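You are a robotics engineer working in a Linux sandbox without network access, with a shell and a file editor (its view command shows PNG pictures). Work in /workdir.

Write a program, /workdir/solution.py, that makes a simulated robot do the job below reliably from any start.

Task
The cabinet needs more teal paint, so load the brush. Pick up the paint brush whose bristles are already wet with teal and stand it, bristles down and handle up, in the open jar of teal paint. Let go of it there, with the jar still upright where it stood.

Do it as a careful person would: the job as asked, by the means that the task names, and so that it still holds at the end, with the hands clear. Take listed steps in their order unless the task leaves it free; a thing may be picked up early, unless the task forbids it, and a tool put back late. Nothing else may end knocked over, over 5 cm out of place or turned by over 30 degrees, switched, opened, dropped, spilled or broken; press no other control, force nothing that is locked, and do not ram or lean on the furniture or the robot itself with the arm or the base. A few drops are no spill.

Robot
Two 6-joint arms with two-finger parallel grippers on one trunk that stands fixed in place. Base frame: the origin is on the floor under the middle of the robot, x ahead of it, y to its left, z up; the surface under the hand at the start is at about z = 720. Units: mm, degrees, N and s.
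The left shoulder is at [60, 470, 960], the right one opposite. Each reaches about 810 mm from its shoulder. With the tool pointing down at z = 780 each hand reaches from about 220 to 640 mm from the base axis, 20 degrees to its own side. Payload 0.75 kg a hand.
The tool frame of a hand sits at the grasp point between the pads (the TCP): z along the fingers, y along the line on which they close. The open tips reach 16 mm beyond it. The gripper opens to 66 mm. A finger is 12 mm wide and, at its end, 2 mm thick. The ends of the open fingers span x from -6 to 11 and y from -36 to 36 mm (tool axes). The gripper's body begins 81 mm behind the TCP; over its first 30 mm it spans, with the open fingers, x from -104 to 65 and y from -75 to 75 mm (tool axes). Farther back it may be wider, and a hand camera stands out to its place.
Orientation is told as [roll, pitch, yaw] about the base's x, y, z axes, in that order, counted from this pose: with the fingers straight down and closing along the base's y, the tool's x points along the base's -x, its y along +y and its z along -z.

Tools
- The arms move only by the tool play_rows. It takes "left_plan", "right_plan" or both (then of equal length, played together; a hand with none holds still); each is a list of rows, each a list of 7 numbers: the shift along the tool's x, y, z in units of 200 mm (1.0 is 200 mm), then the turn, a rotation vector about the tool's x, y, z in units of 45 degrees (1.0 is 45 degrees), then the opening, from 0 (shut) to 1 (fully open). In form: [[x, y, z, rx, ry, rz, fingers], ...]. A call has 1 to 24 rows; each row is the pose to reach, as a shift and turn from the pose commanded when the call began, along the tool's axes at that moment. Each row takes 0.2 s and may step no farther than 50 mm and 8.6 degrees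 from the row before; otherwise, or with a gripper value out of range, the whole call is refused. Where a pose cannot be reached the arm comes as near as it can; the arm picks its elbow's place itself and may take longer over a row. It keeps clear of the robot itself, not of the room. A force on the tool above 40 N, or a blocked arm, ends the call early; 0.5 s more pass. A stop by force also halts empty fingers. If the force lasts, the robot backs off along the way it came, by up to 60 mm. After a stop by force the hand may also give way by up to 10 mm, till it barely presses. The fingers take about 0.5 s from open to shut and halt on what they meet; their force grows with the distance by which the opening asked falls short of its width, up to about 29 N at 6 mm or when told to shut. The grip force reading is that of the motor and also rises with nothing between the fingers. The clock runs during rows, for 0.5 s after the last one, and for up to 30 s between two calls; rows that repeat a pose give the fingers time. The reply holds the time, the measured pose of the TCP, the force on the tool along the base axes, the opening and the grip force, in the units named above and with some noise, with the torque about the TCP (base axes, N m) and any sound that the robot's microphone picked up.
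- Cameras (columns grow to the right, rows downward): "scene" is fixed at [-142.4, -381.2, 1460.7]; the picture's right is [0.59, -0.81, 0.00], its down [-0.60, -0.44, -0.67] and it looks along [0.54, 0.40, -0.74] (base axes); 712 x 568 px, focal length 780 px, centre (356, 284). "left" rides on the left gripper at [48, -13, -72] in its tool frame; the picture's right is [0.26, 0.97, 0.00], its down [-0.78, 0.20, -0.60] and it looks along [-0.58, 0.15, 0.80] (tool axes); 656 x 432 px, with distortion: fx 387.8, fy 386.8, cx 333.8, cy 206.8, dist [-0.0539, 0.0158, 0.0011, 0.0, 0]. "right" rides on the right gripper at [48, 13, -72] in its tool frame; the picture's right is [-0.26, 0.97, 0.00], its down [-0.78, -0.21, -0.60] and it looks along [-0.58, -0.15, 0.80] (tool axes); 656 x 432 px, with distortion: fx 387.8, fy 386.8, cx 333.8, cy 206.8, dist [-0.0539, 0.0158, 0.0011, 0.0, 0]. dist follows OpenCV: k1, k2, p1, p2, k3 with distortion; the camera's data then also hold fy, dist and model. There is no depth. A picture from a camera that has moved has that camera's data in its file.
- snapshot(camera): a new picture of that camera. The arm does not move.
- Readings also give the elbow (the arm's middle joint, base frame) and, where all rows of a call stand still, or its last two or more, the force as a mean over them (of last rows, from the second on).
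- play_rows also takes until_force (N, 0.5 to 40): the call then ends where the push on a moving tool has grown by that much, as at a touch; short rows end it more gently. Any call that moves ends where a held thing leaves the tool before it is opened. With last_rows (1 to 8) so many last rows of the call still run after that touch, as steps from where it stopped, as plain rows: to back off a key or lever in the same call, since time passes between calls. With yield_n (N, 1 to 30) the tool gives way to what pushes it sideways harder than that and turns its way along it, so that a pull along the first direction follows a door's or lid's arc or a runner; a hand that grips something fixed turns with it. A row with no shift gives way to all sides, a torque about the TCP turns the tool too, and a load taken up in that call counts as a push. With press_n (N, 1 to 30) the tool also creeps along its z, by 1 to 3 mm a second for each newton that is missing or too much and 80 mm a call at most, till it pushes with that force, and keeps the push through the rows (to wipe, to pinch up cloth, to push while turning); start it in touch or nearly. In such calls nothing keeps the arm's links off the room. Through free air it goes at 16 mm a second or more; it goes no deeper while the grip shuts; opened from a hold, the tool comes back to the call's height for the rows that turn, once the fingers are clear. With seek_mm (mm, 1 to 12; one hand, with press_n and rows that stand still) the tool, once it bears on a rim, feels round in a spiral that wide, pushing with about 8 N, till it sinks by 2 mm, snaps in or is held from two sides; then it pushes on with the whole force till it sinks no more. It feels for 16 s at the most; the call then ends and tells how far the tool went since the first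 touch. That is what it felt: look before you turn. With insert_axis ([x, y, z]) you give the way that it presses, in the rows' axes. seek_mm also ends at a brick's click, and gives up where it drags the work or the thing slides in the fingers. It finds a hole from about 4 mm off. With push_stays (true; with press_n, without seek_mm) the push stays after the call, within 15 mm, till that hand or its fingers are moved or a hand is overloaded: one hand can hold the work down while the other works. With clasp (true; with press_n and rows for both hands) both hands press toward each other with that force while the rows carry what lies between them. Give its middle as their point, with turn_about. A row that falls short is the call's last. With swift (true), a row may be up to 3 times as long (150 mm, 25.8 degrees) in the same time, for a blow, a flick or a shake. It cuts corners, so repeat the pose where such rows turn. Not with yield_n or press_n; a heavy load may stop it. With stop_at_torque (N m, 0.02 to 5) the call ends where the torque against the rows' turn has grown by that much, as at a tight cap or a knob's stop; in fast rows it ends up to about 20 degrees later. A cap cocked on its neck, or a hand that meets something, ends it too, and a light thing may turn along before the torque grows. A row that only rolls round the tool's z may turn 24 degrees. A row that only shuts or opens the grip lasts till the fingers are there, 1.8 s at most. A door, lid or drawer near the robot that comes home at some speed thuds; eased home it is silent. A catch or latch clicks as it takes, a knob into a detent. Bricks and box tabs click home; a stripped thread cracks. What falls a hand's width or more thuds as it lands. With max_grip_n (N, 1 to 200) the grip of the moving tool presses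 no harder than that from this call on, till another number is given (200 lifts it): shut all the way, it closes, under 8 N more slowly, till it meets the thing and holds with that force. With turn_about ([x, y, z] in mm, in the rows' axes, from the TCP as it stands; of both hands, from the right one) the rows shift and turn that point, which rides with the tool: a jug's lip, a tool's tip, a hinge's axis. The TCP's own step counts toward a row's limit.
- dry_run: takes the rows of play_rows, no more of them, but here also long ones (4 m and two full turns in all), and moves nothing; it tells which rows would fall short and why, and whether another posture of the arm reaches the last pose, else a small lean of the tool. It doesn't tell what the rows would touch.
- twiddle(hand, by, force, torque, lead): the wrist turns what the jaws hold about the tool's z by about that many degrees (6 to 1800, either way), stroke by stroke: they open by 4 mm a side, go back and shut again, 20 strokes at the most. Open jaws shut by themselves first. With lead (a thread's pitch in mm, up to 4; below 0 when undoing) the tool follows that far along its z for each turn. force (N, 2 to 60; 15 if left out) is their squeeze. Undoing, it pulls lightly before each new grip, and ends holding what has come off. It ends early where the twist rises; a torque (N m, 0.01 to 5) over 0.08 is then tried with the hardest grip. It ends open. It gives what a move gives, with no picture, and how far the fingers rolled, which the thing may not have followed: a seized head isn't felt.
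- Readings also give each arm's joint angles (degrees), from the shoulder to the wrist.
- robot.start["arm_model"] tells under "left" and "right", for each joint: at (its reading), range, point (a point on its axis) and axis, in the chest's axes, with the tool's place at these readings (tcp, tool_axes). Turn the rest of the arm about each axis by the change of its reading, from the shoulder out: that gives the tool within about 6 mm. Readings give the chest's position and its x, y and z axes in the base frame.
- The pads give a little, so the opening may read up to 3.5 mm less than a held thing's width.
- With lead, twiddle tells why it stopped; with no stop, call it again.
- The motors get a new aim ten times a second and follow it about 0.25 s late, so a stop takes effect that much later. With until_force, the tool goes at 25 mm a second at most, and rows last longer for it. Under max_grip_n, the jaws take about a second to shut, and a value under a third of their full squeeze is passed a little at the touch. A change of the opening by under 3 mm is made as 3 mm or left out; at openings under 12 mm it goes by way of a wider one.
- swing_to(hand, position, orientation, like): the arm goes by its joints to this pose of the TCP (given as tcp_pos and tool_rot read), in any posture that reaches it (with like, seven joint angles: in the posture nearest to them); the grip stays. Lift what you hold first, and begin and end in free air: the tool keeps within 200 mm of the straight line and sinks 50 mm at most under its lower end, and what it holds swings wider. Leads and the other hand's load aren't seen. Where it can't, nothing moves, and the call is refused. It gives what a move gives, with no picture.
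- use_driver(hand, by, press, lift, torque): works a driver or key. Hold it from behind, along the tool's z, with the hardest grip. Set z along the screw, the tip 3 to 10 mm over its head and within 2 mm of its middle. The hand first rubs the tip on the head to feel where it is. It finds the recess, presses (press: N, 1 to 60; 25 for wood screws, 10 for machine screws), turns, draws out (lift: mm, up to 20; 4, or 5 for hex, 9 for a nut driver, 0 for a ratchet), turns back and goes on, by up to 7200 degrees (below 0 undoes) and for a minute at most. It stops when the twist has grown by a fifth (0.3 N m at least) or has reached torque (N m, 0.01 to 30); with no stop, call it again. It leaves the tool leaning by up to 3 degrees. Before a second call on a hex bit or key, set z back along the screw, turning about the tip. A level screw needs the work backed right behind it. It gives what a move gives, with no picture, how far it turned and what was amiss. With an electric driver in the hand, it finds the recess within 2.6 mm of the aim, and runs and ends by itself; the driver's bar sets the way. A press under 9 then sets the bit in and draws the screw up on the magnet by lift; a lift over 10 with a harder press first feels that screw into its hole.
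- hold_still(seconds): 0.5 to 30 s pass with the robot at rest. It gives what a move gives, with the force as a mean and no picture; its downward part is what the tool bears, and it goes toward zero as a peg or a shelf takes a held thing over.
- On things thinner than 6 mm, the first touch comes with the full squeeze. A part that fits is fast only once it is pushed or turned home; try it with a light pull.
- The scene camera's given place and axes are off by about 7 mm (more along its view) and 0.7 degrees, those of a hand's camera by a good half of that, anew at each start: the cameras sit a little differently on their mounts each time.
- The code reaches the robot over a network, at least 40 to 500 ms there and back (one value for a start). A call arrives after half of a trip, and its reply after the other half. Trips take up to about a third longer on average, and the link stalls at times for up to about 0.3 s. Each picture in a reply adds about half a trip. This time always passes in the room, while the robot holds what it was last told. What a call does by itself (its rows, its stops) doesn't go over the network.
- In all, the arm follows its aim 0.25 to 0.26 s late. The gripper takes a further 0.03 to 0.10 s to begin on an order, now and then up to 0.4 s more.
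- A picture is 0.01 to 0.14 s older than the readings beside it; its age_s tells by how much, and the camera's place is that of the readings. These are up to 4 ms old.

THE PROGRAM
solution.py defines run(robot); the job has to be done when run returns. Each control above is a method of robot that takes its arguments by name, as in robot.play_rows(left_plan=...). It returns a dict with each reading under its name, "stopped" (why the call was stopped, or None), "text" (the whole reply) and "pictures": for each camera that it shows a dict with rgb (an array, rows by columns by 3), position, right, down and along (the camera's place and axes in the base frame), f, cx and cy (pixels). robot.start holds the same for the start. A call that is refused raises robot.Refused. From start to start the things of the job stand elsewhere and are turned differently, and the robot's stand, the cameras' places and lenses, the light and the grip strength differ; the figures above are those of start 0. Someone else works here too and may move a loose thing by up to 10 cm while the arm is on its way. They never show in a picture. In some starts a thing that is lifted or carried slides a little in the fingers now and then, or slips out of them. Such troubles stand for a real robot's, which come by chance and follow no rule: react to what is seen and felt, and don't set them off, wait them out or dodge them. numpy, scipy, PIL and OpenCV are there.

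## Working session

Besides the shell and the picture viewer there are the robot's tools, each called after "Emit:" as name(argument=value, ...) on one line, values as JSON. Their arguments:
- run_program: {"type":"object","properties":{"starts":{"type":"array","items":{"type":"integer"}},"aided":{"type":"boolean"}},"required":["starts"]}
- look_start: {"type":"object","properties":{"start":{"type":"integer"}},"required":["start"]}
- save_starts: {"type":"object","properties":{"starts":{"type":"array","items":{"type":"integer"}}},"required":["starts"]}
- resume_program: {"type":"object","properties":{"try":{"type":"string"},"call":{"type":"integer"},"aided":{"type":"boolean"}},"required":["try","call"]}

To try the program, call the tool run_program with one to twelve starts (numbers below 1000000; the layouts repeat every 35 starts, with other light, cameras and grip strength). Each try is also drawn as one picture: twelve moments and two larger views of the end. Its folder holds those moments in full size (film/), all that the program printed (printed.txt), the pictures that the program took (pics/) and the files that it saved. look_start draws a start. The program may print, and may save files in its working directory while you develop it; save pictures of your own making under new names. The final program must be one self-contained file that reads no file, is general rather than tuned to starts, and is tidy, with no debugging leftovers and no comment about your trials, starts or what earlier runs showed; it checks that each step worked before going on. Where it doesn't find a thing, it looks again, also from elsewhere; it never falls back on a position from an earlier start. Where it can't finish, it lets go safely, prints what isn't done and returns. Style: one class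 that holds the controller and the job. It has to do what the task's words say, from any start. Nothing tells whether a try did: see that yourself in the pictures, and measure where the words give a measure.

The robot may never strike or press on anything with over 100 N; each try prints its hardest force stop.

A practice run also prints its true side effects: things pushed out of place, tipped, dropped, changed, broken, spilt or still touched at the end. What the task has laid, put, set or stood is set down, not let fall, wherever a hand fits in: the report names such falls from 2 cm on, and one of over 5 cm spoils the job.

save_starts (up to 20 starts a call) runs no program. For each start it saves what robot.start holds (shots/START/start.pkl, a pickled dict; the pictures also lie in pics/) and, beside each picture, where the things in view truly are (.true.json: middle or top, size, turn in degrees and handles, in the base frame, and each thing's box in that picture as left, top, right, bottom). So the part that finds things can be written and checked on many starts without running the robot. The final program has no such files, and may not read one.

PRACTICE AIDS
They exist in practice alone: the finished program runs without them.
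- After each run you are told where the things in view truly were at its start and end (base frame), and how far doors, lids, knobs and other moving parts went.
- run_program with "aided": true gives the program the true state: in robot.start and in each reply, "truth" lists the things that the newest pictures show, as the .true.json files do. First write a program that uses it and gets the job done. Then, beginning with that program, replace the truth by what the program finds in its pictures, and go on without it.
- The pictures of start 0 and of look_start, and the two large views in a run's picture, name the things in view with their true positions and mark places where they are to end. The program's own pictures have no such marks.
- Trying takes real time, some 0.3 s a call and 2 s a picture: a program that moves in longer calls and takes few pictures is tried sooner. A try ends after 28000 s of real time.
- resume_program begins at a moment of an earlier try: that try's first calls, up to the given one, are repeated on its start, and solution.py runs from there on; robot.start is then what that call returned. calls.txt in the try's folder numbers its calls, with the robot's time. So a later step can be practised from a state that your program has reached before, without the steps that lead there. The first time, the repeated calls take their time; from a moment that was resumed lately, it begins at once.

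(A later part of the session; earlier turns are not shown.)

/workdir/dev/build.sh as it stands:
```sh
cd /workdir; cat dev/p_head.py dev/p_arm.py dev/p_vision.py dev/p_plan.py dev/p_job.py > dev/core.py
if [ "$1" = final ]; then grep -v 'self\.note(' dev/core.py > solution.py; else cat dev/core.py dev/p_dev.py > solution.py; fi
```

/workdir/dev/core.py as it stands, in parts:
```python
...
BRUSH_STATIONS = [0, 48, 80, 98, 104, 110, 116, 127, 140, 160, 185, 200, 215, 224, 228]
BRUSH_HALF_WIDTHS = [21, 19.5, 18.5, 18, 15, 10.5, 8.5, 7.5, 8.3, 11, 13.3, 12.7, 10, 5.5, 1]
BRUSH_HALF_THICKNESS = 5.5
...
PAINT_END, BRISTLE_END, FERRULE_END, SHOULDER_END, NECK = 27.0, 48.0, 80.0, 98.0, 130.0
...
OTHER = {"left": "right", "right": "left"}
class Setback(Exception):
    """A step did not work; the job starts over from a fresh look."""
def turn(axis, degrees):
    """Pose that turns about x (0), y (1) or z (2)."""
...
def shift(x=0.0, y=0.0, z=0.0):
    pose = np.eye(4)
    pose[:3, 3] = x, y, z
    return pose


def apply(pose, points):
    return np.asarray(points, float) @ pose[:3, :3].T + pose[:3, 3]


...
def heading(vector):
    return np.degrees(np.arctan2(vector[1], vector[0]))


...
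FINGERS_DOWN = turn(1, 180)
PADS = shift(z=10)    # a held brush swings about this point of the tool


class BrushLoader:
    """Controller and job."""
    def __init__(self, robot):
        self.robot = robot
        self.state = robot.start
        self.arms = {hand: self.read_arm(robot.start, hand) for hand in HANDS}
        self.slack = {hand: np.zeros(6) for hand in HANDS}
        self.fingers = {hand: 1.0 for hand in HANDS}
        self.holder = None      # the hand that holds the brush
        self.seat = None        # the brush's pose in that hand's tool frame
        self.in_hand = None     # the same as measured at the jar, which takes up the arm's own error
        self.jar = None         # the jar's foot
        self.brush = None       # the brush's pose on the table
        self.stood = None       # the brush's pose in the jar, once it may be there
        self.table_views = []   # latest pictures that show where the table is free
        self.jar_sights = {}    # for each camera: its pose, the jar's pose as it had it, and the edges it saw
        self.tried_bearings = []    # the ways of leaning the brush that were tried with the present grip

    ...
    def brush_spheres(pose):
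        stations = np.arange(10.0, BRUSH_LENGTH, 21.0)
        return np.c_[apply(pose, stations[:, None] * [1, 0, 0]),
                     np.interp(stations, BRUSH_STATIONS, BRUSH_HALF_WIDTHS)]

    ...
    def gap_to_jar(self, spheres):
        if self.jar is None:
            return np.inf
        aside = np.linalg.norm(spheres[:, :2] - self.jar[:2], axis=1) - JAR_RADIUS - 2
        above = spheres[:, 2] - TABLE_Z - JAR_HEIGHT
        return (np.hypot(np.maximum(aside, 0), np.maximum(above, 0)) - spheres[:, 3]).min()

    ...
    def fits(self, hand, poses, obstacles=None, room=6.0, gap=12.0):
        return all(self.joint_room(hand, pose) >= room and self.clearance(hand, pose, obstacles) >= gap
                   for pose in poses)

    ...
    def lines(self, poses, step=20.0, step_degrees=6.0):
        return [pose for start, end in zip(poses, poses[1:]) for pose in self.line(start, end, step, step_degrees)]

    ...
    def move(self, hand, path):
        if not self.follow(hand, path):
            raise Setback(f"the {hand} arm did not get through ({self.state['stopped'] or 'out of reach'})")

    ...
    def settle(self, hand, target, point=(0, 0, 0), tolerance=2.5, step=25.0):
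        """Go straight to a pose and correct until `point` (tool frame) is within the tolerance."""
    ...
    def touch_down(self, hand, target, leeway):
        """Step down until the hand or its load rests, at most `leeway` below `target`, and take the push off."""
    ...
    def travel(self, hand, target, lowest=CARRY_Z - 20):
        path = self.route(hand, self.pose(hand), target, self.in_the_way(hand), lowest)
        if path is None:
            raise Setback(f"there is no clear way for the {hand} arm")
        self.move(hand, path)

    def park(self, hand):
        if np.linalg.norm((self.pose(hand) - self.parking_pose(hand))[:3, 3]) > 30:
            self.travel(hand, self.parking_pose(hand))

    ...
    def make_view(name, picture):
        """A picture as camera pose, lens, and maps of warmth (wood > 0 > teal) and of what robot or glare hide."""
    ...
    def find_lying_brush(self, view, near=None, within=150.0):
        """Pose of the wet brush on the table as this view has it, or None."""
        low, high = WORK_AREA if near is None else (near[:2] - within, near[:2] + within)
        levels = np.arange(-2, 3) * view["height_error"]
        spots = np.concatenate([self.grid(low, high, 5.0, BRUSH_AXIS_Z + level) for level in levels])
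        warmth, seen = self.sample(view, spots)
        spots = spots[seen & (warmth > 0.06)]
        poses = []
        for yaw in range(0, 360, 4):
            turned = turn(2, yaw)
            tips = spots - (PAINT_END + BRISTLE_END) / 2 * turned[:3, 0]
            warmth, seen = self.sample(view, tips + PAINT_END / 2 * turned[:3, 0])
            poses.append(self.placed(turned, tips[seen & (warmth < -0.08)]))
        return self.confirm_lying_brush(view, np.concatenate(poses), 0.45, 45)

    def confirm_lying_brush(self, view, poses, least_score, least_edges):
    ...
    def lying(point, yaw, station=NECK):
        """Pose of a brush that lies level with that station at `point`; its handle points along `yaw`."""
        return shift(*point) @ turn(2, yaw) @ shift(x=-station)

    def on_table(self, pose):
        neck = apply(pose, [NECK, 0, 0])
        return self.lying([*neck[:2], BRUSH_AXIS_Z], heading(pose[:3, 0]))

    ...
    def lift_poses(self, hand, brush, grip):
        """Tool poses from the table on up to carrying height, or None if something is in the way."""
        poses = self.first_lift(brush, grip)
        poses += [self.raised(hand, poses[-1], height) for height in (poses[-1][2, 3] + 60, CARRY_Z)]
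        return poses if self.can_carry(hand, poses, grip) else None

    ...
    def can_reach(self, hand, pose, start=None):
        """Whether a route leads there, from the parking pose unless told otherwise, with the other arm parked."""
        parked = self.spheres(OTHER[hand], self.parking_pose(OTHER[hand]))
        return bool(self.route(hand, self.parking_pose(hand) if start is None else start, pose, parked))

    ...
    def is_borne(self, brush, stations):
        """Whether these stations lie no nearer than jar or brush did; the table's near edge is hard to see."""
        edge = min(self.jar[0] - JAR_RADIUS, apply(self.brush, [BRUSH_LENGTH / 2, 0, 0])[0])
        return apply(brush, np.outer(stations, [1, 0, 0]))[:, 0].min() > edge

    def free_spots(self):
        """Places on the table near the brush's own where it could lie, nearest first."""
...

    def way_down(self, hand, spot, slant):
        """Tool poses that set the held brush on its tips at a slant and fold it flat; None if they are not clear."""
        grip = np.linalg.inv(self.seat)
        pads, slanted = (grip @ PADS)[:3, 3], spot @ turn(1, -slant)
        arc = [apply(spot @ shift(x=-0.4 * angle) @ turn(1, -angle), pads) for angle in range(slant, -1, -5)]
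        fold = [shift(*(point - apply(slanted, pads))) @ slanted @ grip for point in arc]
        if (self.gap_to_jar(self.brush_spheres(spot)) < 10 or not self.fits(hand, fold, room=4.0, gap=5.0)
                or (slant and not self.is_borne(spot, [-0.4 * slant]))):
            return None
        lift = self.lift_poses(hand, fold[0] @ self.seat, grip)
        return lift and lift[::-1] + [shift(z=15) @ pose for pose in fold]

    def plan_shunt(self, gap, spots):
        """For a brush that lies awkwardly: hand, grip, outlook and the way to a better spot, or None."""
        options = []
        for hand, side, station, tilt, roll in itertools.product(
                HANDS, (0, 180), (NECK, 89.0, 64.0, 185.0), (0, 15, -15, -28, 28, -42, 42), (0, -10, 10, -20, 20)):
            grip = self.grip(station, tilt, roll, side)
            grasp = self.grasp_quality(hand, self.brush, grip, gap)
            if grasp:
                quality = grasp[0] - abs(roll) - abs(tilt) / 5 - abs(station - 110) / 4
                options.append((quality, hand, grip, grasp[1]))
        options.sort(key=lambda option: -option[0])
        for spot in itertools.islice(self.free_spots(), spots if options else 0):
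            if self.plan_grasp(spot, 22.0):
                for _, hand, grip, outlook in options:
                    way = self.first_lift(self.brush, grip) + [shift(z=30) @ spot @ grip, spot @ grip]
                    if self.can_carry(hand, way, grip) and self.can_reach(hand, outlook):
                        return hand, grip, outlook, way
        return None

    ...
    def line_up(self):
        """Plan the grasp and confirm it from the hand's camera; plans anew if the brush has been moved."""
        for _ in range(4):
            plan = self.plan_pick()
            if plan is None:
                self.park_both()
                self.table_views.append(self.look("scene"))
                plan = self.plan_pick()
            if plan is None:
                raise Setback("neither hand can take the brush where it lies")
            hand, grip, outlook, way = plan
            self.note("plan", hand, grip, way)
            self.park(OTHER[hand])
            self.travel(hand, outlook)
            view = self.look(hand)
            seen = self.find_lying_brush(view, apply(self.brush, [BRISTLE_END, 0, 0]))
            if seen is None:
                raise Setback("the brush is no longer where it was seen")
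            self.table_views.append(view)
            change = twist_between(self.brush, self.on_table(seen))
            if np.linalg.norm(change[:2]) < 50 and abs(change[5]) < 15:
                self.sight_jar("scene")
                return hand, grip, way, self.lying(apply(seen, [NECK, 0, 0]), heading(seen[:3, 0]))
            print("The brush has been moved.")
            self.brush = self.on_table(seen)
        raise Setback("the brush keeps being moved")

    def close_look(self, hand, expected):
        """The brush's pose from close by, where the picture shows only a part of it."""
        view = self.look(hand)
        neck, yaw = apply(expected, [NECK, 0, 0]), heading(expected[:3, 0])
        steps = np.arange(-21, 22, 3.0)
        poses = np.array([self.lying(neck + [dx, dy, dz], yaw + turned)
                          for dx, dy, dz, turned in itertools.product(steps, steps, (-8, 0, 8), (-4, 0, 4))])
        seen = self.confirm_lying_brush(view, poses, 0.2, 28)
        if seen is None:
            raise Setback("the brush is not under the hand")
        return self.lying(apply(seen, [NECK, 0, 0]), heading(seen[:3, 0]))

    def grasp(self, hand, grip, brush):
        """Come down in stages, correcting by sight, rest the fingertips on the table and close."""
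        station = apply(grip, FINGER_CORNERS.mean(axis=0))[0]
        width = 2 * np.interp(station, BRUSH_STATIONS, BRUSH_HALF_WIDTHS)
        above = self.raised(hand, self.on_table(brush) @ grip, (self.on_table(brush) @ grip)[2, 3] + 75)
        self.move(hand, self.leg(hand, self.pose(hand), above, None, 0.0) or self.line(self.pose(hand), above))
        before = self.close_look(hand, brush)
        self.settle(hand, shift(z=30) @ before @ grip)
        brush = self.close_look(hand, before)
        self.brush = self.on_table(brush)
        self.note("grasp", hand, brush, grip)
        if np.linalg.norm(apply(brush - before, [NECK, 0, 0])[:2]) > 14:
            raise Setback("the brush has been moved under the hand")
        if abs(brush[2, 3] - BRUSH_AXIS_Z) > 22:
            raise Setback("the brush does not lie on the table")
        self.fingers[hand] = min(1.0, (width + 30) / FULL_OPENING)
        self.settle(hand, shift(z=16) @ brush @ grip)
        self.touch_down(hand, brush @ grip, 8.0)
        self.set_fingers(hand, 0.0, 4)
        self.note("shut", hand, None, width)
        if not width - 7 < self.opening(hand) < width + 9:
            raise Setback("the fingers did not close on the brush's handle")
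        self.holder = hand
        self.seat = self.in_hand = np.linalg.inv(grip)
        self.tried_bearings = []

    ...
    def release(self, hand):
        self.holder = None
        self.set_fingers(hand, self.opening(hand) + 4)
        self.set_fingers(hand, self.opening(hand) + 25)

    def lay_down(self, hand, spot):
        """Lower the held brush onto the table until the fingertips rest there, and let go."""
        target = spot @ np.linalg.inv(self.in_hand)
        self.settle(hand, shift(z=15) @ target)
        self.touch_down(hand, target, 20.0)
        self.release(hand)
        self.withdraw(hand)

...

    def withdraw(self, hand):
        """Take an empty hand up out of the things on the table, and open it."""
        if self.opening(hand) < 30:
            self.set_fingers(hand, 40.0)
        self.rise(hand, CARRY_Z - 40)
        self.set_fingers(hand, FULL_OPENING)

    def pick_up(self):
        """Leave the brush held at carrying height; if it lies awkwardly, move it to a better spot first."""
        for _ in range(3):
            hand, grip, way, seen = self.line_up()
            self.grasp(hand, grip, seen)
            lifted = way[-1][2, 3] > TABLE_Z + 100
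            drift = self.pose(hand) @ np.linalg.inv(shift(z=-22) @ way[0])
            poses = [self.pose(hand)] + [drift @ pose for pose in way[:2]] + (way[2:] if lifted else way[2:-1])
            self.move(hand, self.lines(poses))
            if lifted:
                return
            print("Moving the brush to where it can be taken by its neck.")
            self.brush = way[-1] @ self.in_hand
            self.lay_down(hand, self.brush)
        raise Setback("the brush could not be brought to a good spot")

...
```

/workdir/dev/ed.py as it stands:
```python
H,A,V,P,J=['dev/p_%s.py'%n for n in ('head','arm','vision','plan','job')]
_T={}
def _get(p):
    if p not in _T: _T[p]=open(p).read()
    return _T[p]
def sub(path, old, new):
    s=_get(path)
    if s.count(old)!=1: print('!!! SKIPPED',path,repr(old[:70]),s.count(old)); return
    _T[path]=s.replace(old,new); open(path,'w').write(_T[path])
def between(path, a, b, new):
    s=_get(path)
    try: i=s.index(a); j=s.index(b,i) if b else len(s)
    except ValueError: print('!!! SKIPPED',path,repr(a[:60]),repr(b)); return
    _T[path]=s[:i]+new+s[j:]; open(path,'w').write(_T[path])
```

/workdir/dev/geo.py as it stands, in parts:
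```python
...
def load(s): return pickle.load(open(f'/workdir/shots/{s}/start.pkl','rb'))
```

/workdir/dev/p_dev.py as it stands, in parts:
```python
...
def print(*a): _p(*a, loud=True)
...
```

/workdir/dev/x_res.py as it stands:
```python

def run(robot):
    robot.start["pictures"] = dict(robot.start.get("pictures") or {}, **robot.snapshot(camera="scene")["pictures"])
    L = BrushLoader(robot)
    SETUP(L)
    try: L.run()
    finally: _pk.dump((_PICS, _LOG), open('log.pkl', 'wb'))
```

```bash
cd /workdir; cut -c1-200 runs/027_start28/log.txt | sed -n '28,125p'
```

```text
  82.2 mv r n11 to [ 310. -423. 1080.] err [-0.8  1.4  2. ] 0.7d F [-10.2, -2.1, -8.3] op 66.0  
    TRUE  [465.0, -119.0, 973.0] yaw -28.0 tilt 137 z [889.0, 1058.0] tip along 64.8 across 26.4 jar [461.0, -87.0, 764.0]
    jarrefit scene#6 74.00 [468.7 -90.6 730.7]
    TRUE  [465.0, -119.0, 973.0] yaw -28.0 tilt 137 z [889.0, 1058.0] tip along 64.8 across 26.4 jar [461.0, -87.0, 764.0]
82.2 SEAT slight 0.35 best 0.35 change 15.3 centre [473.6 -98.  965.5] axis [-52.  31.  80.]
  89.1 mv l n26 to [441. 163. 985.] err [0.8 2.8 5.4] 0.5d F [16.7, -10.3, 0.2] op 14.3  
  93.6 mv l n19 to [423. 217. 752.] err [ 3.2 -1.2  0.5] 0.9d F [5.2, -2.1, 4.8] op 13.9  
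  94.4 mv l n1 to [423. 217. 752.] err [-1.5 -0.2 -2.4] 0.4d F [11.9, -4.0, -6.2] op 13.9  
  95.2 mv l n1 to [423. 217. 752.] err [-2.3 -1.  -0.1] 1.2d F [-2.9, 1.0, -10.4] op 13.9  
  96.0 mv l n1 to [423. 217. 747.] err [-0.6 -1.6  0.6] 0.3d F [-10.1, 4.9, 7.3] op 13.9  
  96.8 mv l n1 to [423. 217. 743.] err [ 0.7 -0.8  1.3] 0.3d F [-10.1, 4.5, 8.0] op 13.9  
  97.5 mv l n1 to [423. 217. 742.] err [ 1.  -0.1  0.7] 0.3d F [-5.3, 3.6, 7.0] op 13.8  
  98.3 mv l n1 to [423. 217. 739.] err [ 1.2 -0.2  1.9] 0.3d F [-5.4, 5.1, 13.3] op 13.8  
  99.1 mv l n1 to [423. 217. 738.] err [ 2.1 -1.1  3.1] 0.6d F [-6.2, 5.9, 16.4] op 13.9  
  99.9 mv l n0 to [423. 217. 737.] err [ 2.1 -0.9  4.5] 0.3d F [-11.5, 4.0, 5.1] op 13.8  
  105.1 mv l n9 to [428. 218. 945.] err [-1.4 -0.4  1.9] 0.5d F [-1.4, 0.3, -9.0] op 43.4  
Setback: the hand cannot bring the brush into the jar with this grip.
  113.7 mv l n21 to [ 310.  423. 1080.] err [-1.4 -0.6  2.1] 0.9d F [11.8, -3.1, 5.6] op 66.0  
    TRUE  [423.0, 178.0, 727.0] yaw -78.0 tilt 0 z [719.0, 734.0] jar [461.0, -87.0, 764.0]
    jar scene#8 0.83 
    jarfit scene#8 71.00 [468.6 -91.3 729.9]
    brush scene#8 0.91 
    brushfit scene#8 64.00 [424.4 186.4 733.4]
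113.7 PLAN left station 137 tilt 20 roll 0 side 0 to [423. 193. 985.] jar [468.6 -91.3 720. ] neck [424.4 186.4 727. ] yaw 102
  120.3 mv l n21 to [435. 136. 907.] err [-2.3 -0.3 -8.5] 1.2d F [3.6, -1.7, 6.9] op 66.0  
    TRUE  [423.0, 178.0, 727.0] yaw -78.0 tilt 0 z [719.0, 734.0] jar [461.0, -87.0, 764.0]
    brush left#9 0.94 
    brushfit left#9 96.00 [402.1 181.7 738.9]
    TRUE  [423.0, 178.0, 727.0] yaw -78.0 tilt 0 z [719.0, 734.0] jar [461.0, -87.0, 764.0]
    jarrefit scene#10 72.00 [468.8 -90.5 730.6]
  122.5 mv l n5 to [400. 188. 812.] err [ 0.6 -0.3  1.2] 0.3d F [4.1, -2.6, 5.8] op 66.0  
    TRUE  [423.0, 178.0, 727.0] yaw -78.0 tilt 0 z [719.0, 734.0] jar [461.0, -87.0, 764.0]
    brush left#11 0.43 [414.1 199.7 730.9]
    brushfit left#11 56.00 [416.1 196.  734.6]
  123.8 mv l n2 to [414. 202. 775.] err [ 0.2 -1.2  0.1] 0.4d F [-1.4, 1.4, 5.9] op 66.0  
    TRUE  [423.0, 178.0, 727.0] yaw -78.0 tilt 0 z [719.0, 734.0] jar [461.0, -87.0, 764.0]
    brush left#12 0.38 [419.1 193.  726.6]
    brushfit left#12 57.00 [423.6 195.2 740. ]
123.8 GRASP neck [423.6 195.2 740. ] yaw 111.3
  125.4 mv l n1 to [421. 202. 766.] err [ 0.3  2.7 -1.9] 0.4d F [-8.2, 5.5, 4.8] op 45.0  
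  126.2 mv l n1 to [421. 202. 766.] err [-2.  -1.6 -1. ] 0.6d F [-7.6, 4.1, -0.3] op 45.0  
  127.0 mv l n1 to [421. 202. 766.] err [-0.5 -0.7 -1.1] 0.4d F [12.5, -8.4, -6.8] op 45.0  
  127.9 mv l n1 to [421. 202. 760.] err [-1.3  0.4 -0.5] 0.1d F [-6.0, 3.3, 6.4] op 45.0  
  128.7 mv l n1 to [421. 202. 757.] err [-1.1  0.5 -0.8] 0.5d F [-11.2, 5.9, 6.7] op 45.0  
  129.4 mv l n1 to [421. 202. 753.] err [ 1.  -0.8  0.1] 0.1d F [-8.3, 5.8, 5.0] op 45.0  
  130.2 mv l n1 to [421. 202. 750.] err [ 1.4 -0.8  1. ] 0.4d F [4.6, -3.3, 4.9] op 45.0  
  131.0 mv l n1 to [421. 202. 748.] err [-0.4  1.7 -1. ] 0.6d F [-2.1, 2.8, 3.9] op 45.0  
  131.8 mv l n1 to [421. 202. 744.] err [-0.6 -0.3 -0.7] 0.4d F [-10.9, 6.7, 7.1] op 45.0  
  132.7 mv l n1 to [421. 202. 741.] err [ 0.1 -0.6  1.1] 0.3d F [-10.8, 5.2, 5.9] op 45.0  
  133.4 mv l n0 to [421. 202. 750.] err [ 0.6 -0.4 -8.4] 0.2d F [-10.6, 6.3, 2.2] op 45.0  
135.0 SHUT opening 16.4 want 15.2 grip 27.9 tcp [422.5 200.5 742.3] F [-6.3, 2.7, 4.1]
Setback: the brush slipped out of the fingers.
  140.6 mv l n1 to [423. 194. 945.] err [-2.3  3.4  4.1] 0.3d F [-1.9, 1.2, -8.7] op 40.0  
  148.0 mv l n19 to [ 310.  423. 1080.] err [-2.5 -0.9  0.5] 0.7d F [12.6, -3.3, 4.6] op 66.0  
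    TRUE  [365.0, 251.0, 735.0] yaw 10.0 tilt 90 z [690.0, 779.0] tip along 35.8 across -349.5 jar [461.0, -87.0, 764.0]
    jar scene#13 0.83 
    jarfit scene#13 71.00 [468.6 -91.2 730. ]
    brush scene#13 0.04 [375.9 304.5 736. ]
    TRUE  [365.0, 251.0, 735.0] yaw 10.0 tilt 90 z [690.0, 779.0] tip along 35.8 across -349.5 jar [461.0, -87.0, 764.0]
    brush scene#14 0.05 [421.9 271.6 727. ]
  152.7 mv r n14 to [ 255. -100. 1022.] err [-1.3 -0.1 -1. ] 0.3d F [-11.6, -15.4, -7.8] op 66.0  
    TRUE  [365.0, 251.0, 735.0] yaw 10.0 tilt 90 z [690.0, 779.0] tip along 35.8 across -349.5 jar [461.0, -87.0, 764.0]
    brush right#15 0.00 None
  156.3 mv r n14 to [ 310. -423. 1080.] err [-1.1  2.   2.8] 0.6d F [10.6, 2.4, 5.3] op 66.0  
  159.7 mv l n14 to [ 255.  100. 1022.] err [ 2.5  0.5 -3.9] 0.5d F [-11.4, 15.7, -6.5] op 66.0  
    TRUE  [365.0, 251.0, 735.0] yaw 10.0 tilt 90 z [690.0, 779.0] tip along 35.8 across -349.5 jar [461.0, -87.0, 764.0]
    brush left#16 0.26 [321.1 254.5 727. ]
  163.4 mv l n14 to [ 310.  423. 1080.] err [-0.4 -2.   4.7] 0.9d F [11.0, -2.5, 7.9] op 66.0  
  167.6 mv r n18 to [211. -29. 975.] err [-1.6  0.6 -2.2] 1.0d F [-6.0, -17.6, -4.7] op 66.0  
    TRUE  [365.0, 251.0, 735.0] yaw 10.0 tilt 90 z [690.0, 779.0] tip along 35.8 across -349.5 jar [461.0, -87.0, 764.0]
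    brush right#17 0.24 [636.8 547.4 741. ]
  172.1 mv r n18 to [ 310. -423. 1080.] err [-0.9 -0.3  3.7] 1.3d F [-0.2, 1.5, -8.3] op 66.0  
  176.3 mv l n18 to [211.  29. 975.] err [-1.1  0.4 -4.2] 1.1d F [-6.0, 20.0, -6.3] op 66.0  
    TRUE  [365.0, 251.0, 735.0] yaw 10.0 tilt 90 z [690.0, 779.0] tip along 35.8 across -349.5 jar [461.0, -87.0, 764.0]
    brush left#18 0.05 [ 681.8 -357.4  727. ]
  180.8 mv l n18 to [ 310.  423. 1080.] err [-2.  -1.1  5.8] 0.9d F [-1.8, -0.7, -9.7] op 66.0  
  182.8 mv r n7 to [ 255. -290. 1022.] err [ 0.7  0.  -2.5] 0.9d F [-10.3, -7.6, -4.5] op 66.0  
    TRUE  [365.0, 251.0, 735.0] yaw 10.0 tilt 90 z [690.0, 779.0] tip along 35.8 across -349.5 jar [461.0, -87.0, 764.0]
    brush right#19 0.00 None
  184.9 mv r n7 to [ 310. -423. 1080.] err [-1.1  0.8  1.9] 0.5d F [1.7, 0.7, -5.0] op 66.0  
  186.9 mv l n7 to [ 255.  290. 1022.] err [ 1.2 -1.2 -3.8] 1.1d F [-10.4, 8.4, -4.6] op 66.0  
    TRUE  [365.0, 251.0, 735.0] yaw 10.0 tilt 90 z [690.0, 779.0] tip along 35.8 across -349.5 jar [461.0, -87.0, 764.0]
    brush left#20 0.12 [582.6 509.8 713. ]
  189.1 mv l n7 to [ 310.  423. 1080.] err [-2.1 -0.9  3.3] 0.8d F [-0.8, -1.2, -7.0] op 66.0  
  192.7 mv r n15 to [ 317. -100.  975.] err [-2.8  2.2 -6.8] 1.4d F [-10.8, -15.2, -5.2] op 66.0  
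    TRUE  [365.0, 251.0, 735.0] yaw 10.0 tilt 90 z [690.0, 779.0] tip along 35.8 across -349.5 jar [461.0, -87.0, 764.0]
    brush right#21 0.04 [ 676.8 -377.4  755. ]
  196.6 mv r n15 to [ 310. -423. 1080.] err [-2.5 -1.1  7. ] 1.0d F [1.2, 0.4, -8.9] op 66.0  
  200.2 mv l n15 to [317. 100. 975.] err [-2.6 -0.8 -8.4] 1.7d F [-10.5, 16.6, -6.2] op 66.0  
    TRUE  [365.0, 251.0, 735.0] yaw 10.0 tilt 90 z [690.0, 779.0] tip along 35.8 across -349.5 jar [461.0, -87.0, 764.0]
    brush left#22 0.02 [444.5 312.6 699. ]
  204.0 mv l n15 to [ 310.  423. 1080.] err [-2.6 -0.2  5.9] 1.3d F [0.4, -1.1, -10.0] op 66.0  
  208.2 mv r n18 to [371. -29. 975.] err [ -2.8   3.  -10.2] 1.5d F [-16.7, -24.3, -7.0] op 66.0  
    TRUE  [365.0, 251.0, 735.0] yaw 10.0 tilt 90 z [690.0, 779.0] tip along 35.8 across -349.5 jar [461.0, -87.0, 764.0]
    brush right#23 0.15 [660.3 592.  713. ]
  212.7 mv r n18 to [ 310. -423. 1080.] err [-2.7 -1.2  5.2] 1.0d F [12.0, 2.0, 4.9] op 66.0  
  216.9 mv l n18 to [371.  29. 975.] err [ -3.   -1.1 -10.9] 2.2d F [-18.7, 26.2, -8.8] op 66.0  
    TRUE  [365.0, 251.0, 735.0] yaw 10.0 tilt 90 z [690.0, 779.0] tip along 35.8 across -349.5 jar [461.0, -87.0, 764.0]
```

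View /workdir/runs/027_start28/film.png

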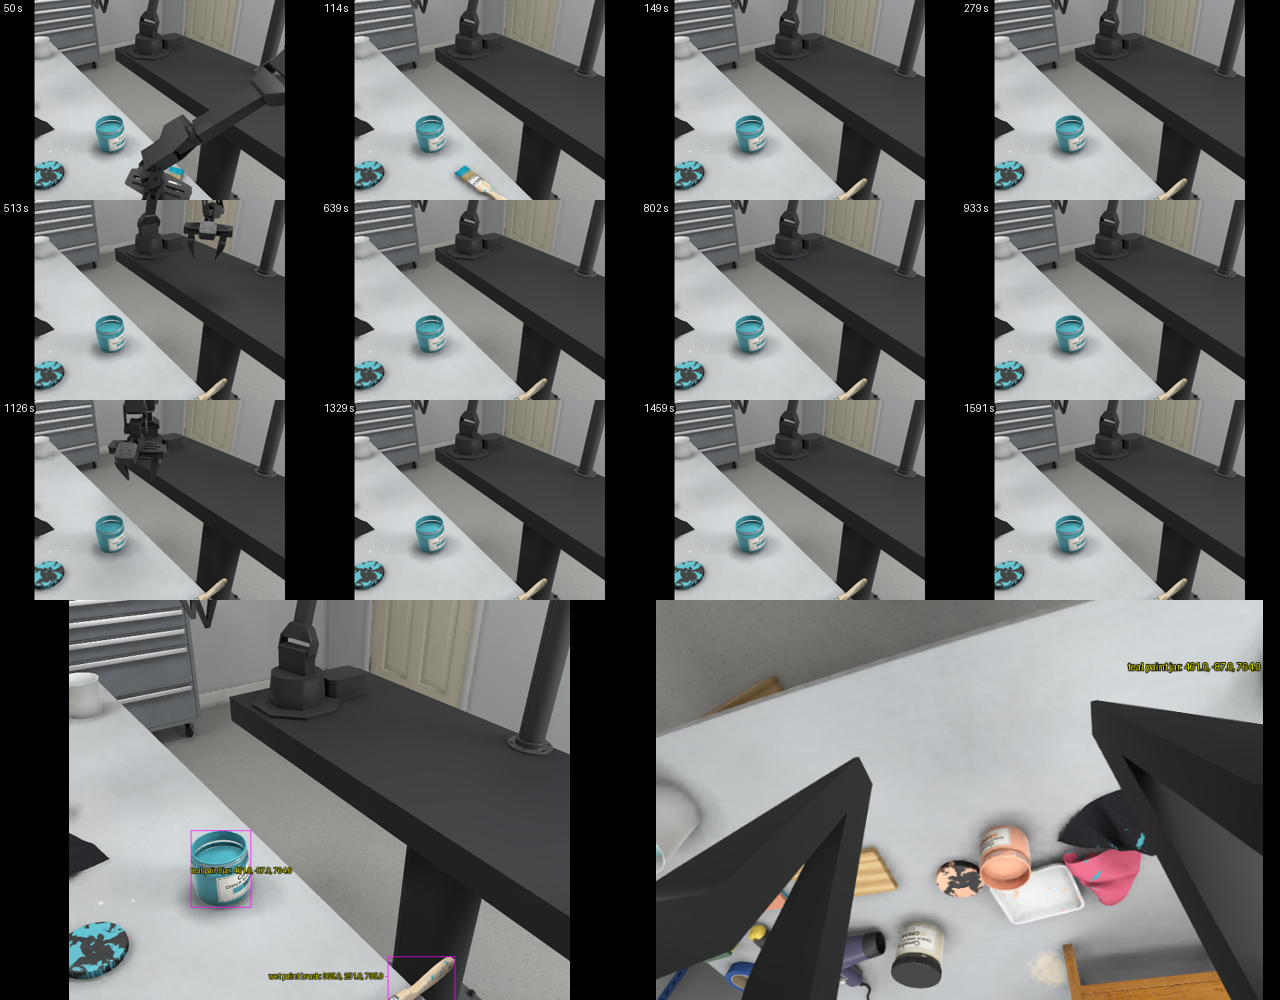

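```bash
cd /workdir; python3 - <<'EOF'
import pickle, numpy as np, cv2
pics,log=pickle.load(open('runs/027_start28/log.pkl','rb'))
ims=[cv2.resize(pics[k][1]['rgb'][...,::-1],(656,432)) for k in (13,16,18,20,22,24)]
cv2.imwrite('dev/o.png',np.vstack([np.hstack(ims[:2]),np.hstack(ims[2:4]),np.hstack(ims[4:])]))
EOF
grep -n "" runs/027_start28/calls.txt | sed -n '88,100p' | cut -c1-200
```

```text
88:88 127.0 s play_rows
89:89 127.9 s play_rows
90:90 128.7 s play_rows
91:91 129.4 s play_rows
92:92 130.2 s play_rows
93:93 131.0 s play_rows
94:94 131.8 s play_rows
95:95 132.7 s play_rows
96:96 133.4 s play_rows
97:97 135.0 s play_rows
98:98 138.4 s play_rows
99:99 139.9 s play_rows
100:100 140.6 s play_rows
```

View /workdir/dev/o.png

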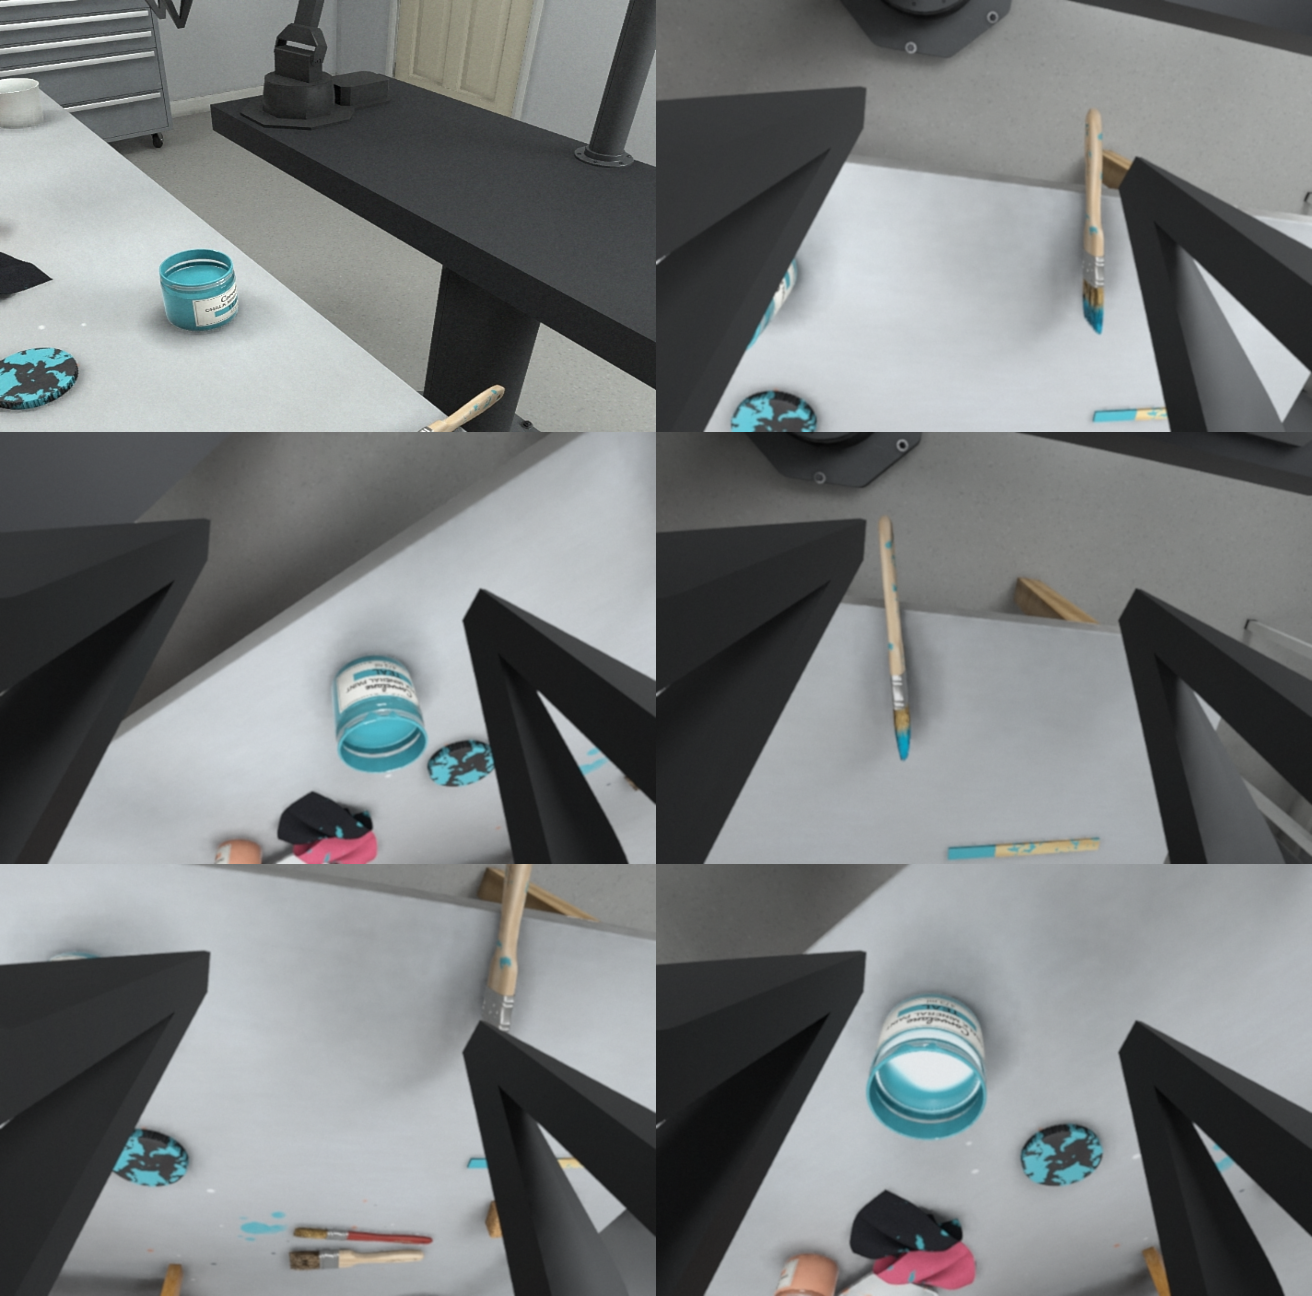

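```bash
cd /workdir; cat > dev/tmp.py <<'EOF'
exec(open('dev/ed.py').read())
sub(A,'''PADS = shift(z=10)    # a held brush swings about this point of the tool
''','''PADS = shift(z=10)    # a held brush swings about this point of the tool
FLAT, ON_EDGE = np.eye(4), shift(z=10) @ turn(0, 90)    # how a brush can lie on the table
''')
sub(A,'''        self.brush = None       # the brush's pose on the table
''','''        self.brush = None       # the brush's pose on the table, as if it lay flat
        self.lie = FLAT         # how it really lies there
''')
sub(V,'''        return self.confirm_lying_brush(view, np.concatenate(poses), 0.45, 45)
''','''        for lie in (FLAT, ON_EDGE):
            pose = self.confirm_lying_brush(view, np.concatenate(poses) @ shift(z=-lie[2, 3]) @ lie, 0.45, 45)
            if pose is not None:
                return pose
        return None
''')
sub(P,'''    def on_table(self, pose):
''','''    def levelled(self, seen):
        """The pose of a brush seen on the table as if it lay level and flat."""
        return self.lying(apply(seen @ np.linalg.inv(self.lie), [NECK, 0, 0]), heading(seen[:3, 0]))

    def on_table(self, pose):
''')
sub(J,'''                return hand, grip, way, self.lying(apply(seen, [NECK, 0, 0]), heading(seen[:3, 0]))
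''','''                self.lie = ON_EDGE if abs(seen[2, 1]) > 0.7 else FLAT
                return hand, grip, way, self.levelled(seen)
''')
sub(J,'''        seen = self.confirm_lying_brush(view, poses, 0.2, 28)''','''        seen = self.confirm_lying_brush(view, poses @ self.lie, 0.2, 28)''')
sub(J,'''            raise Setback("the brush is not under the hand")
        return self.lying(apply(seen, [NECK, 0, 0]), heading(seen[:3, 0]))
''','''            raise Setback("the brush is not under the hand")
        return self.levelled(seen)
''')
sub(J,'''        width = 2 * np.interp(station, BRUSH_STATIONS, BRUSH_HALF_WIDTHS)
''','''        width = 2 * (np.interp(station, BRUSH_STATIONS, BRUSH_HALF_WIDTHS) if self.lie is FLAT else BRUSH_HALF_THICKNESS)
''')
sub(J,'''        self.seat = self.in_hand = np.linalg.inv(grip)
''','''        self.seat = self.in_hand = np.linalg.inv(grip) @ self.lie
''')
between(J,'''    def lay_down(self''','''    def withdraw(''','''    def lay_down(self, hand, target):
        """Lower the hand with the brush until the fingertips rest on the table, and let go."""
        self.settle(hand, shift(z=15) @ target)
        self.touch_down(hand, target, 20.0)
        self.release(hand)
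        self.withdraw(hand)

    def put_back(self, hand):
        """Lay the held brush down where it lay, or on a free spot nearby."""
        self.park(OTHER[hand])
        as_flat = min((self.seat @ turn(0, roll) for roll in range(0, 360, 90)),
                      key=lambda seat: seat[2, 2] - 2 * abs(seat[1, 1]))
        spots = [self.brush, *itertools.islice(self.free_spots(), 30)]
        for slant, spot in itertools.product(range(0, 91, 15), spots):
            way = self.way_down(hand, np.linalg.inv(as_flat), spot, slant)
            if way and self.can_reach(hand, way[0], self.pose(hand)):
                self.travel(hand, way[0])
                self.move(hand, self.lines(way[:-1]))
                self.lay_down(hand, way[-1])
                return
        raise Setback("there is no place to lay the brush down")

''')
sub(J,'''            self.brush = way[-1] @ self.in_hand
            self.lay_down(hand, self.brush)
''','''            self.brush = way[-1] @ np.linalg.inv(grip)
            self.lay_down(hand, way[-1])
''')
between(P,'''    def way_down(''','''    def plan_shunt(''','''    def way_down(self, hand, grip, spot, slant):
        """Tool poses that set the held brush on its tips at a slant and fold it flat; None if they are not clear."""
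        pads, slanted = (grip @ PADS)[:3, 3], spot @ turn(1, -slant)
        arc = [apply(spot @ shift(x=-0.4 * angle) @ turn(1, -angle), pads) for angle in range(slant, -1, -5)]
        fold = [shift(*(point - apply(slanted, pads))) @ slanted @ grip for point in arc]
        if (self.gap_to_jar(self.brush_spheres(spot)) < 10 or not self.fits(hand, fold, room=4.0, gap=5.0)
                or (slant and not self.is_borne(spot, [-0.4 * slant]))):
            return None
        lift = self.lift_poses(hand, fold[0] @ np.linalg.inv(grip), grip)
        return lift and lift[::-1] + [shift(z=15) @ pose for pose in fold] + fold[-1:]

''')
EOF
python3 dev/tmp.py; sh dev/build.sh; cat > dev/t_edge.py <<'EOF'
import pickle, sys, numpy as np, time
sys.path.insert(0,'dev')
import core as S
from core import *
def note(self,k,v,p,s): print('   ',k,round(s,2),None if p is None else (apply(p,[114,0,0]).round(),round(heading(p[:3,0])),round(p[2,1],2)))
S.BrushLoader.note=note
class R: pass
r=R(); r.start=pickle.load(open('shots/28/start.pkl','rb'))
L=BrushLoader(r)
pics,log=pickle.load(open('runs/027_start28/log.pkl','rb'))
for k in range(13,34):
    print(k,pics[k][0]); t=time.time(); p=L.find_lying_brush(L.make_view(*pics[k])); print('  ->',p is not None,round(time.time()-t,1))
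EOF
python3 dev/t_edge.py
```

```text
13 scene
    brush 0.04 (array([364., 294., 736.]), 40, np.float64(0.0))
    brush 0.02 (array([215., 169., 709.]), -148, np.float64(1.0))
  -> False 0.3
14 scene
    brush 0.05 (array([407., 266., 727.]), 20, np.float64(0.0))
    brush 0.02 (array([235., 184., 736.]), -148, np.float64(1.0))
  -> False 0.2
15 right
    brush 0.0 None
    brush 0.0 None
  -> False 0.1
16 left
    brush 0.26 (array([336., 259., 727.]), -164, np.float64(0.0))
    brush 0.81 (array([323., 244., 755.]), -160, np.float64(1.0))
    brushfit 98 (array([324., 253., 736.]), -165, np.float64(0.99))
  -> True 0.2
17 right
    brush 0.24 (array([637., 531., 741.]), 92, np.float64(0.0))
    brush 0.79 (array([358., 274., 755.]), -160, np.float64(1.0))
    brushfit 70 (array([345., 269., 758.]), -165, np.float64(0.99))
  -> True 0.3
18 left
    brush 0.05 (array([ 682., -341.,  727.]), -92, np.float64(0.0))
    brush 0.07 (array([ 682., -336.,  727.]), -92, np.float64(1.0))
  -> False 0.1
19 right
    brush 0.0 None
    brush 0.0 None
  -> False 0.1
20 left
    brush 0.12 (array([586., 494., 713.]), 104, np.float64(0.0))
    brush 0.98 (array([346., 244., 755.]), -164, np.float64(1.0))
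    brushfit 96 (array([347., 246., 755.]), -164, np.float64(1.0))
  -> True 0.2
21 right
    brush 0.04 (array([ 677., -361.,  755.]), -92, np.float64(0.0))
    brush 0.08 (array([ 661., -354.,  755.]), -104, np.float64(1.0))
  -> False 0.1
22 left
    brush 0.02 (array([430., 306., 699.]), 24, np.float64(0.0))
    brush 0.07 (array([430., 306., 699.]), 24, np.float64(1.0))
  -> False 0.2
23 right
    brush 0.15 (array([662., 576., 713.]), 96, np.float64(0.0))
    brush 0.09 (array([667., 586., 699.]), 92, np.float64(1.0))
  -> False 0.2
24 left
    brush 0.04 (array([ 693., -361.,  755.]), -84, np.float64(0.0))
    brush 0.09 (array([ 718., -385.,  741.]), -80, np.float64(1.0))
  -> False 0.2
25 right
    brush 0.08 (array([ 791., -255.,  755.]), 4, np.float64(0.0))
    brush 0.05 (array([ 783., -346.,  755.]), -28, np.float64(1.0))
  -> False 0.1
26 left
    brush 0.12 (array([596., 474., 727.]), 104, np.float64(0.0))
    brush 0.85 (array([351., 224., 727.]), -164, np.float64(1.0))
    brushfit 49 (array([348., 230., 772.]), -164, np.float64(1.0))
  -> True 0.3
27 right
    brush 0.0 None
    brush 0.0 None
  -> False 0.1
28 left
    brush 0.18 (array([341., 279., 713.]), -164, np.float64(0.0))
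    brush 0.78 (array([323., 264., 741.]), -160, np.float64(1.0))
    brushfit 99 (array([313., 261., 747.]), -163, np.float64(1.0))
  -> True 0.2
29 right
    brush 0.1 (array([346., 269., 755.]), -164, np.float64(0.0))
    brush 0.63 (array([358., 279., 755.]), -160, np.float64(1.0))
    brushfit 81 (array([359., 286., 746.]), -163, np.float64(1.0))
  -> True 0.3
30 left
    brush 0.24 (array([ 707., -255.,  741.]), -36, np.float64(0.0))
    brush 0.18 (array([ 628., -285.,  755.]), -80, np.float64(1.0))
  -> False 0.2
31 right
    brush 0.0 None
    brush 0.0 None
  -> False 0.1
32 left
    brush 0.14 (array([371., 264., 699.]), -164, np.float64(0.0))
    brush 0.85 (array([356., 259., 727.]), -164, np.float64(1.0))
    brushfit 86 (array([332., 262., 763.]), -165, np.float64(1.0))
  -> True 0.2
33 scene
    brush 0.05 (array([407., 266., 727.]), 20, np.float64(0.0))
    brush 0.02 (array([235., 184., 736.]), -148, np.float64(1.0))
  -> False 0.2
```

```bash
cd /workdir; cat > dev/t_fp.py <<'EOF'
import pickle, sys, numpy as np, json, glob
from multiprocessing import Pool
sys.path.insert(0,'dev')
import core as S
from core import *
class R: pass
def one(n):
    out=[]
    sc=[]
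    S.BrushLoader.note=lambda self,k,v,p,s: sc.append((k,round(s,2)))
    r=R(); r.start=pickle.load(open(f'shots/{n}/start.pkl','rb')); L=BrushLoader(r)
    for cam in ('scene','left','right'):
        T=json.load(open(f'shots/{n}/pics/000_{cam}.true.json'))
        T=T if isinstance(T,list) else T.get('things',T.get('truth'))
        t=[t for t in T if t['name']=='wet paint brush']
        pic=r.start['pictures'][cam]
        for mask in (0,1):
            pic=dict(pic,rgb=pic['rgb'].copy())
            if mask:
                if not t: continue
                box=[v for k,v in t[0].items() if 'box' in k][0]
                l,tp,rr,b=map(int,box); pic['rgb'][max(tp-2,0):b+2,max(l-2,0):rr+2]=170
            sc.clear(); p=L.find_lying_brush(L.make_view(cam,pic))
            d=None if p is None or not t else np.linalg.norm(apply(p,[114,0,0])[:2]-t[0]['centre'][:2]).round()
            edge=p is not None and abs(p[2,1])>0.7
            if (p is not None and (mask or not t or edge or d>60)) or (p is None and max(s for k,s in sc if k=='brush')>0.33): out.append((n,cam,mask,p is not None,edge,d,list(sc)))
    return out
with Pool(4) as P:
    for o in P.map(one,range(35)):
        for l in o: print(l)
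EOF
python3 dev/t_fp.py
```

```text
multiprocessing.pool.RemoteTraceback: 
"""
Traceback (most recent call last):
  File "/workdir/dev/t_fp.py", line 21, in one
    box=[v for k,v in t[0].items() if 'box' in k][0]
        ~~~~~~~~~~~~~~~~~~~~~~~~~~~~~~~~~~~~~~~~~^^^
IndexError: list index out of range
"""

The above exception was the direct cause of the following exception:

Traceback (most recent call last):
  File "/workdir/dev/t_fp.py", line 29, in <module>
    for o in P.map(one,range(35)):
             ~~~~~^^^^^^^^^^^^^^^
IndexError: list index out of range
```

```bash
cd /workdir; python3 -c "
import json;T=json.load(open('shots/3/pics/000_scene.true.json'));print(str(T)[:600])"
```

```text
{'time_s': 0.0, 'things': [{'name': 'wet paint brush', 'centre': [405.0, 142.0, 727.0], 'size': [228.0, 43.0, 14.0], 'yaw': -50.0, 'tilt': 0, 'foot_top_z': [719.0, 734.0], 'box': [235, 489, 455, 539]}, {'name': 'teal paint jar', 'centre': [271.0, -41.0, 764.0], 'size': [90.0, 90.0, 88.0], 'yaw': -125.0, 'tilt': 0, 'foot_top_z': [720.0, 808.0], 'box': [293, 310, 364, 405]}, {'name': 'teal paint jar lid', 'centre': [481.0, -125.0, 727.0], 'size': [94.0, 94.0, 14.0], 'yaw': -90.0, 'tilt': 0, 'foot_top_z': [720.0, 734.0], 'box': [115, 392, 197, 454]}, {'name': 'used stir stick', 'centre': [446.0, 
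```

```bash
cd /workdir; sed -i "s/if not t: continue/if not t or 'box' not in t[0]: continue/" dev/t_fp.py; python3 dev/t_fp.py
```

```text
(0, 'right', 0, False, False, None, [('brush', 0.34), ('brush', 0.32)])
(3, 'right', 0, False, False, None, [('brush', 0.57), ('brushfit', 34), ('brush', 0.57), ('brushfit', 28)])
(4, 'scene', 1, False, False, None, [('brush', 0.17), ('brush', 0.45)])
(4, 'right', 0, False, False, None, [('brush', 0.45), ('brush', 0.36)])
(6, 'left', 0, False, False, None, [('brush', 0.58), ('brushfit', 43), ('brush', 0.46), ('brushfit', 32)])
(9, 'left', 0, False, False, None, [('brush', 0.18), ('brush', 0.36)])
(9, 'left', 1, False, False, None, [('brush', 0.18), ('brush', 0.36)])
(15, 'right', 0, False, False, None, [('brush', 0.75), ('brushfit', 40), ('brush', 0.69), ('brushfit', 28)])
(22, 'left', 0, False, False, None, [('brush', 0.45), ('brush', 0.41)])
(31, 'left', 0, False, False, None, [('brush', 0.49), ('brushfit', 26), ('brush', 0.44)])
(32, 'scene', 1, False, False, None, [('brush', 0.37), ('brush', 0.36)])
```

```bash
cd /workdir; cat > dev/tmp.py <<'EOF'
exec(open('dev/ed.py').read())
between(V,'''        for lie in (FLAT, ON_EDGE):''','''            if pose is not None:
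                return pose
        return None
''','''        for lie, least_score in ((FLAT, 0.45), (ON_EDGE, 0.6)):
            pose = self.confirm_lying_brush(view, shift(z=-lie[2, 3]) @ np.concatenate(poses) @ lie, least_score, 45)
''')
sub(J,'''        width = 2 * (np.interp(station, BRUSH_STATIONS, BRUSH_HALF_WIDTHS) if self.lie is FLAT else BRUSH_HALF_THICKNESS)
''','''        half_width = np.interp(station, BRUSH_STATIONS, BRUSH_HALF_WIDTHS)
        width = 2 * (half_width if self.lie is FLAT else BRUSH_HALF_THICKNESS)
''')
EOF
python3 dev/tmp.py; sh dev/build.sh; cat dev/x_res.py >> solution.py; echo "def SETUP(L): pass" >> solution.py; python3 -c "import solution"; sed -n '100,106p' runs/027_start28/calls.txt
```

```text
100 140.6 s play_rows
101 142.4 s play_rows
102 143.6 s play_rows
103 148.0 s play_rows
104 148.1 s snapshot
105 149.1 s snapshot
106 152.7 s play_rows
```

Emit:
resume_program(try="027_start28", call=102, aided=true)

```text
start 28: the program ran to its end; ended at 223 s after 65 calls; force stops 0; side effects: none; picture: runs/028_start28/film.png
truly, at the start (base frame, mm): wet paint brush middle [412.0, 121.0, 727.0], turned -140.0 degrees; teal paint jar middle [461.0, -87.0, 764.0], turned -140.0 degrees
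truly, at the end (base frame, mm): wet paint brush middle [488.0, -105.0, 838.0], turned 148.0 degrees; teal paint jar middle [462.0, -89.0, 764.0], turned -140.0 degrees
truly, parts that move: mirror door turns from 0 (shut) to 120 (open) degrees: 0 at the start, 0 to 0 on the way, 0 at the end
Done: the brush stands in the jar.
```

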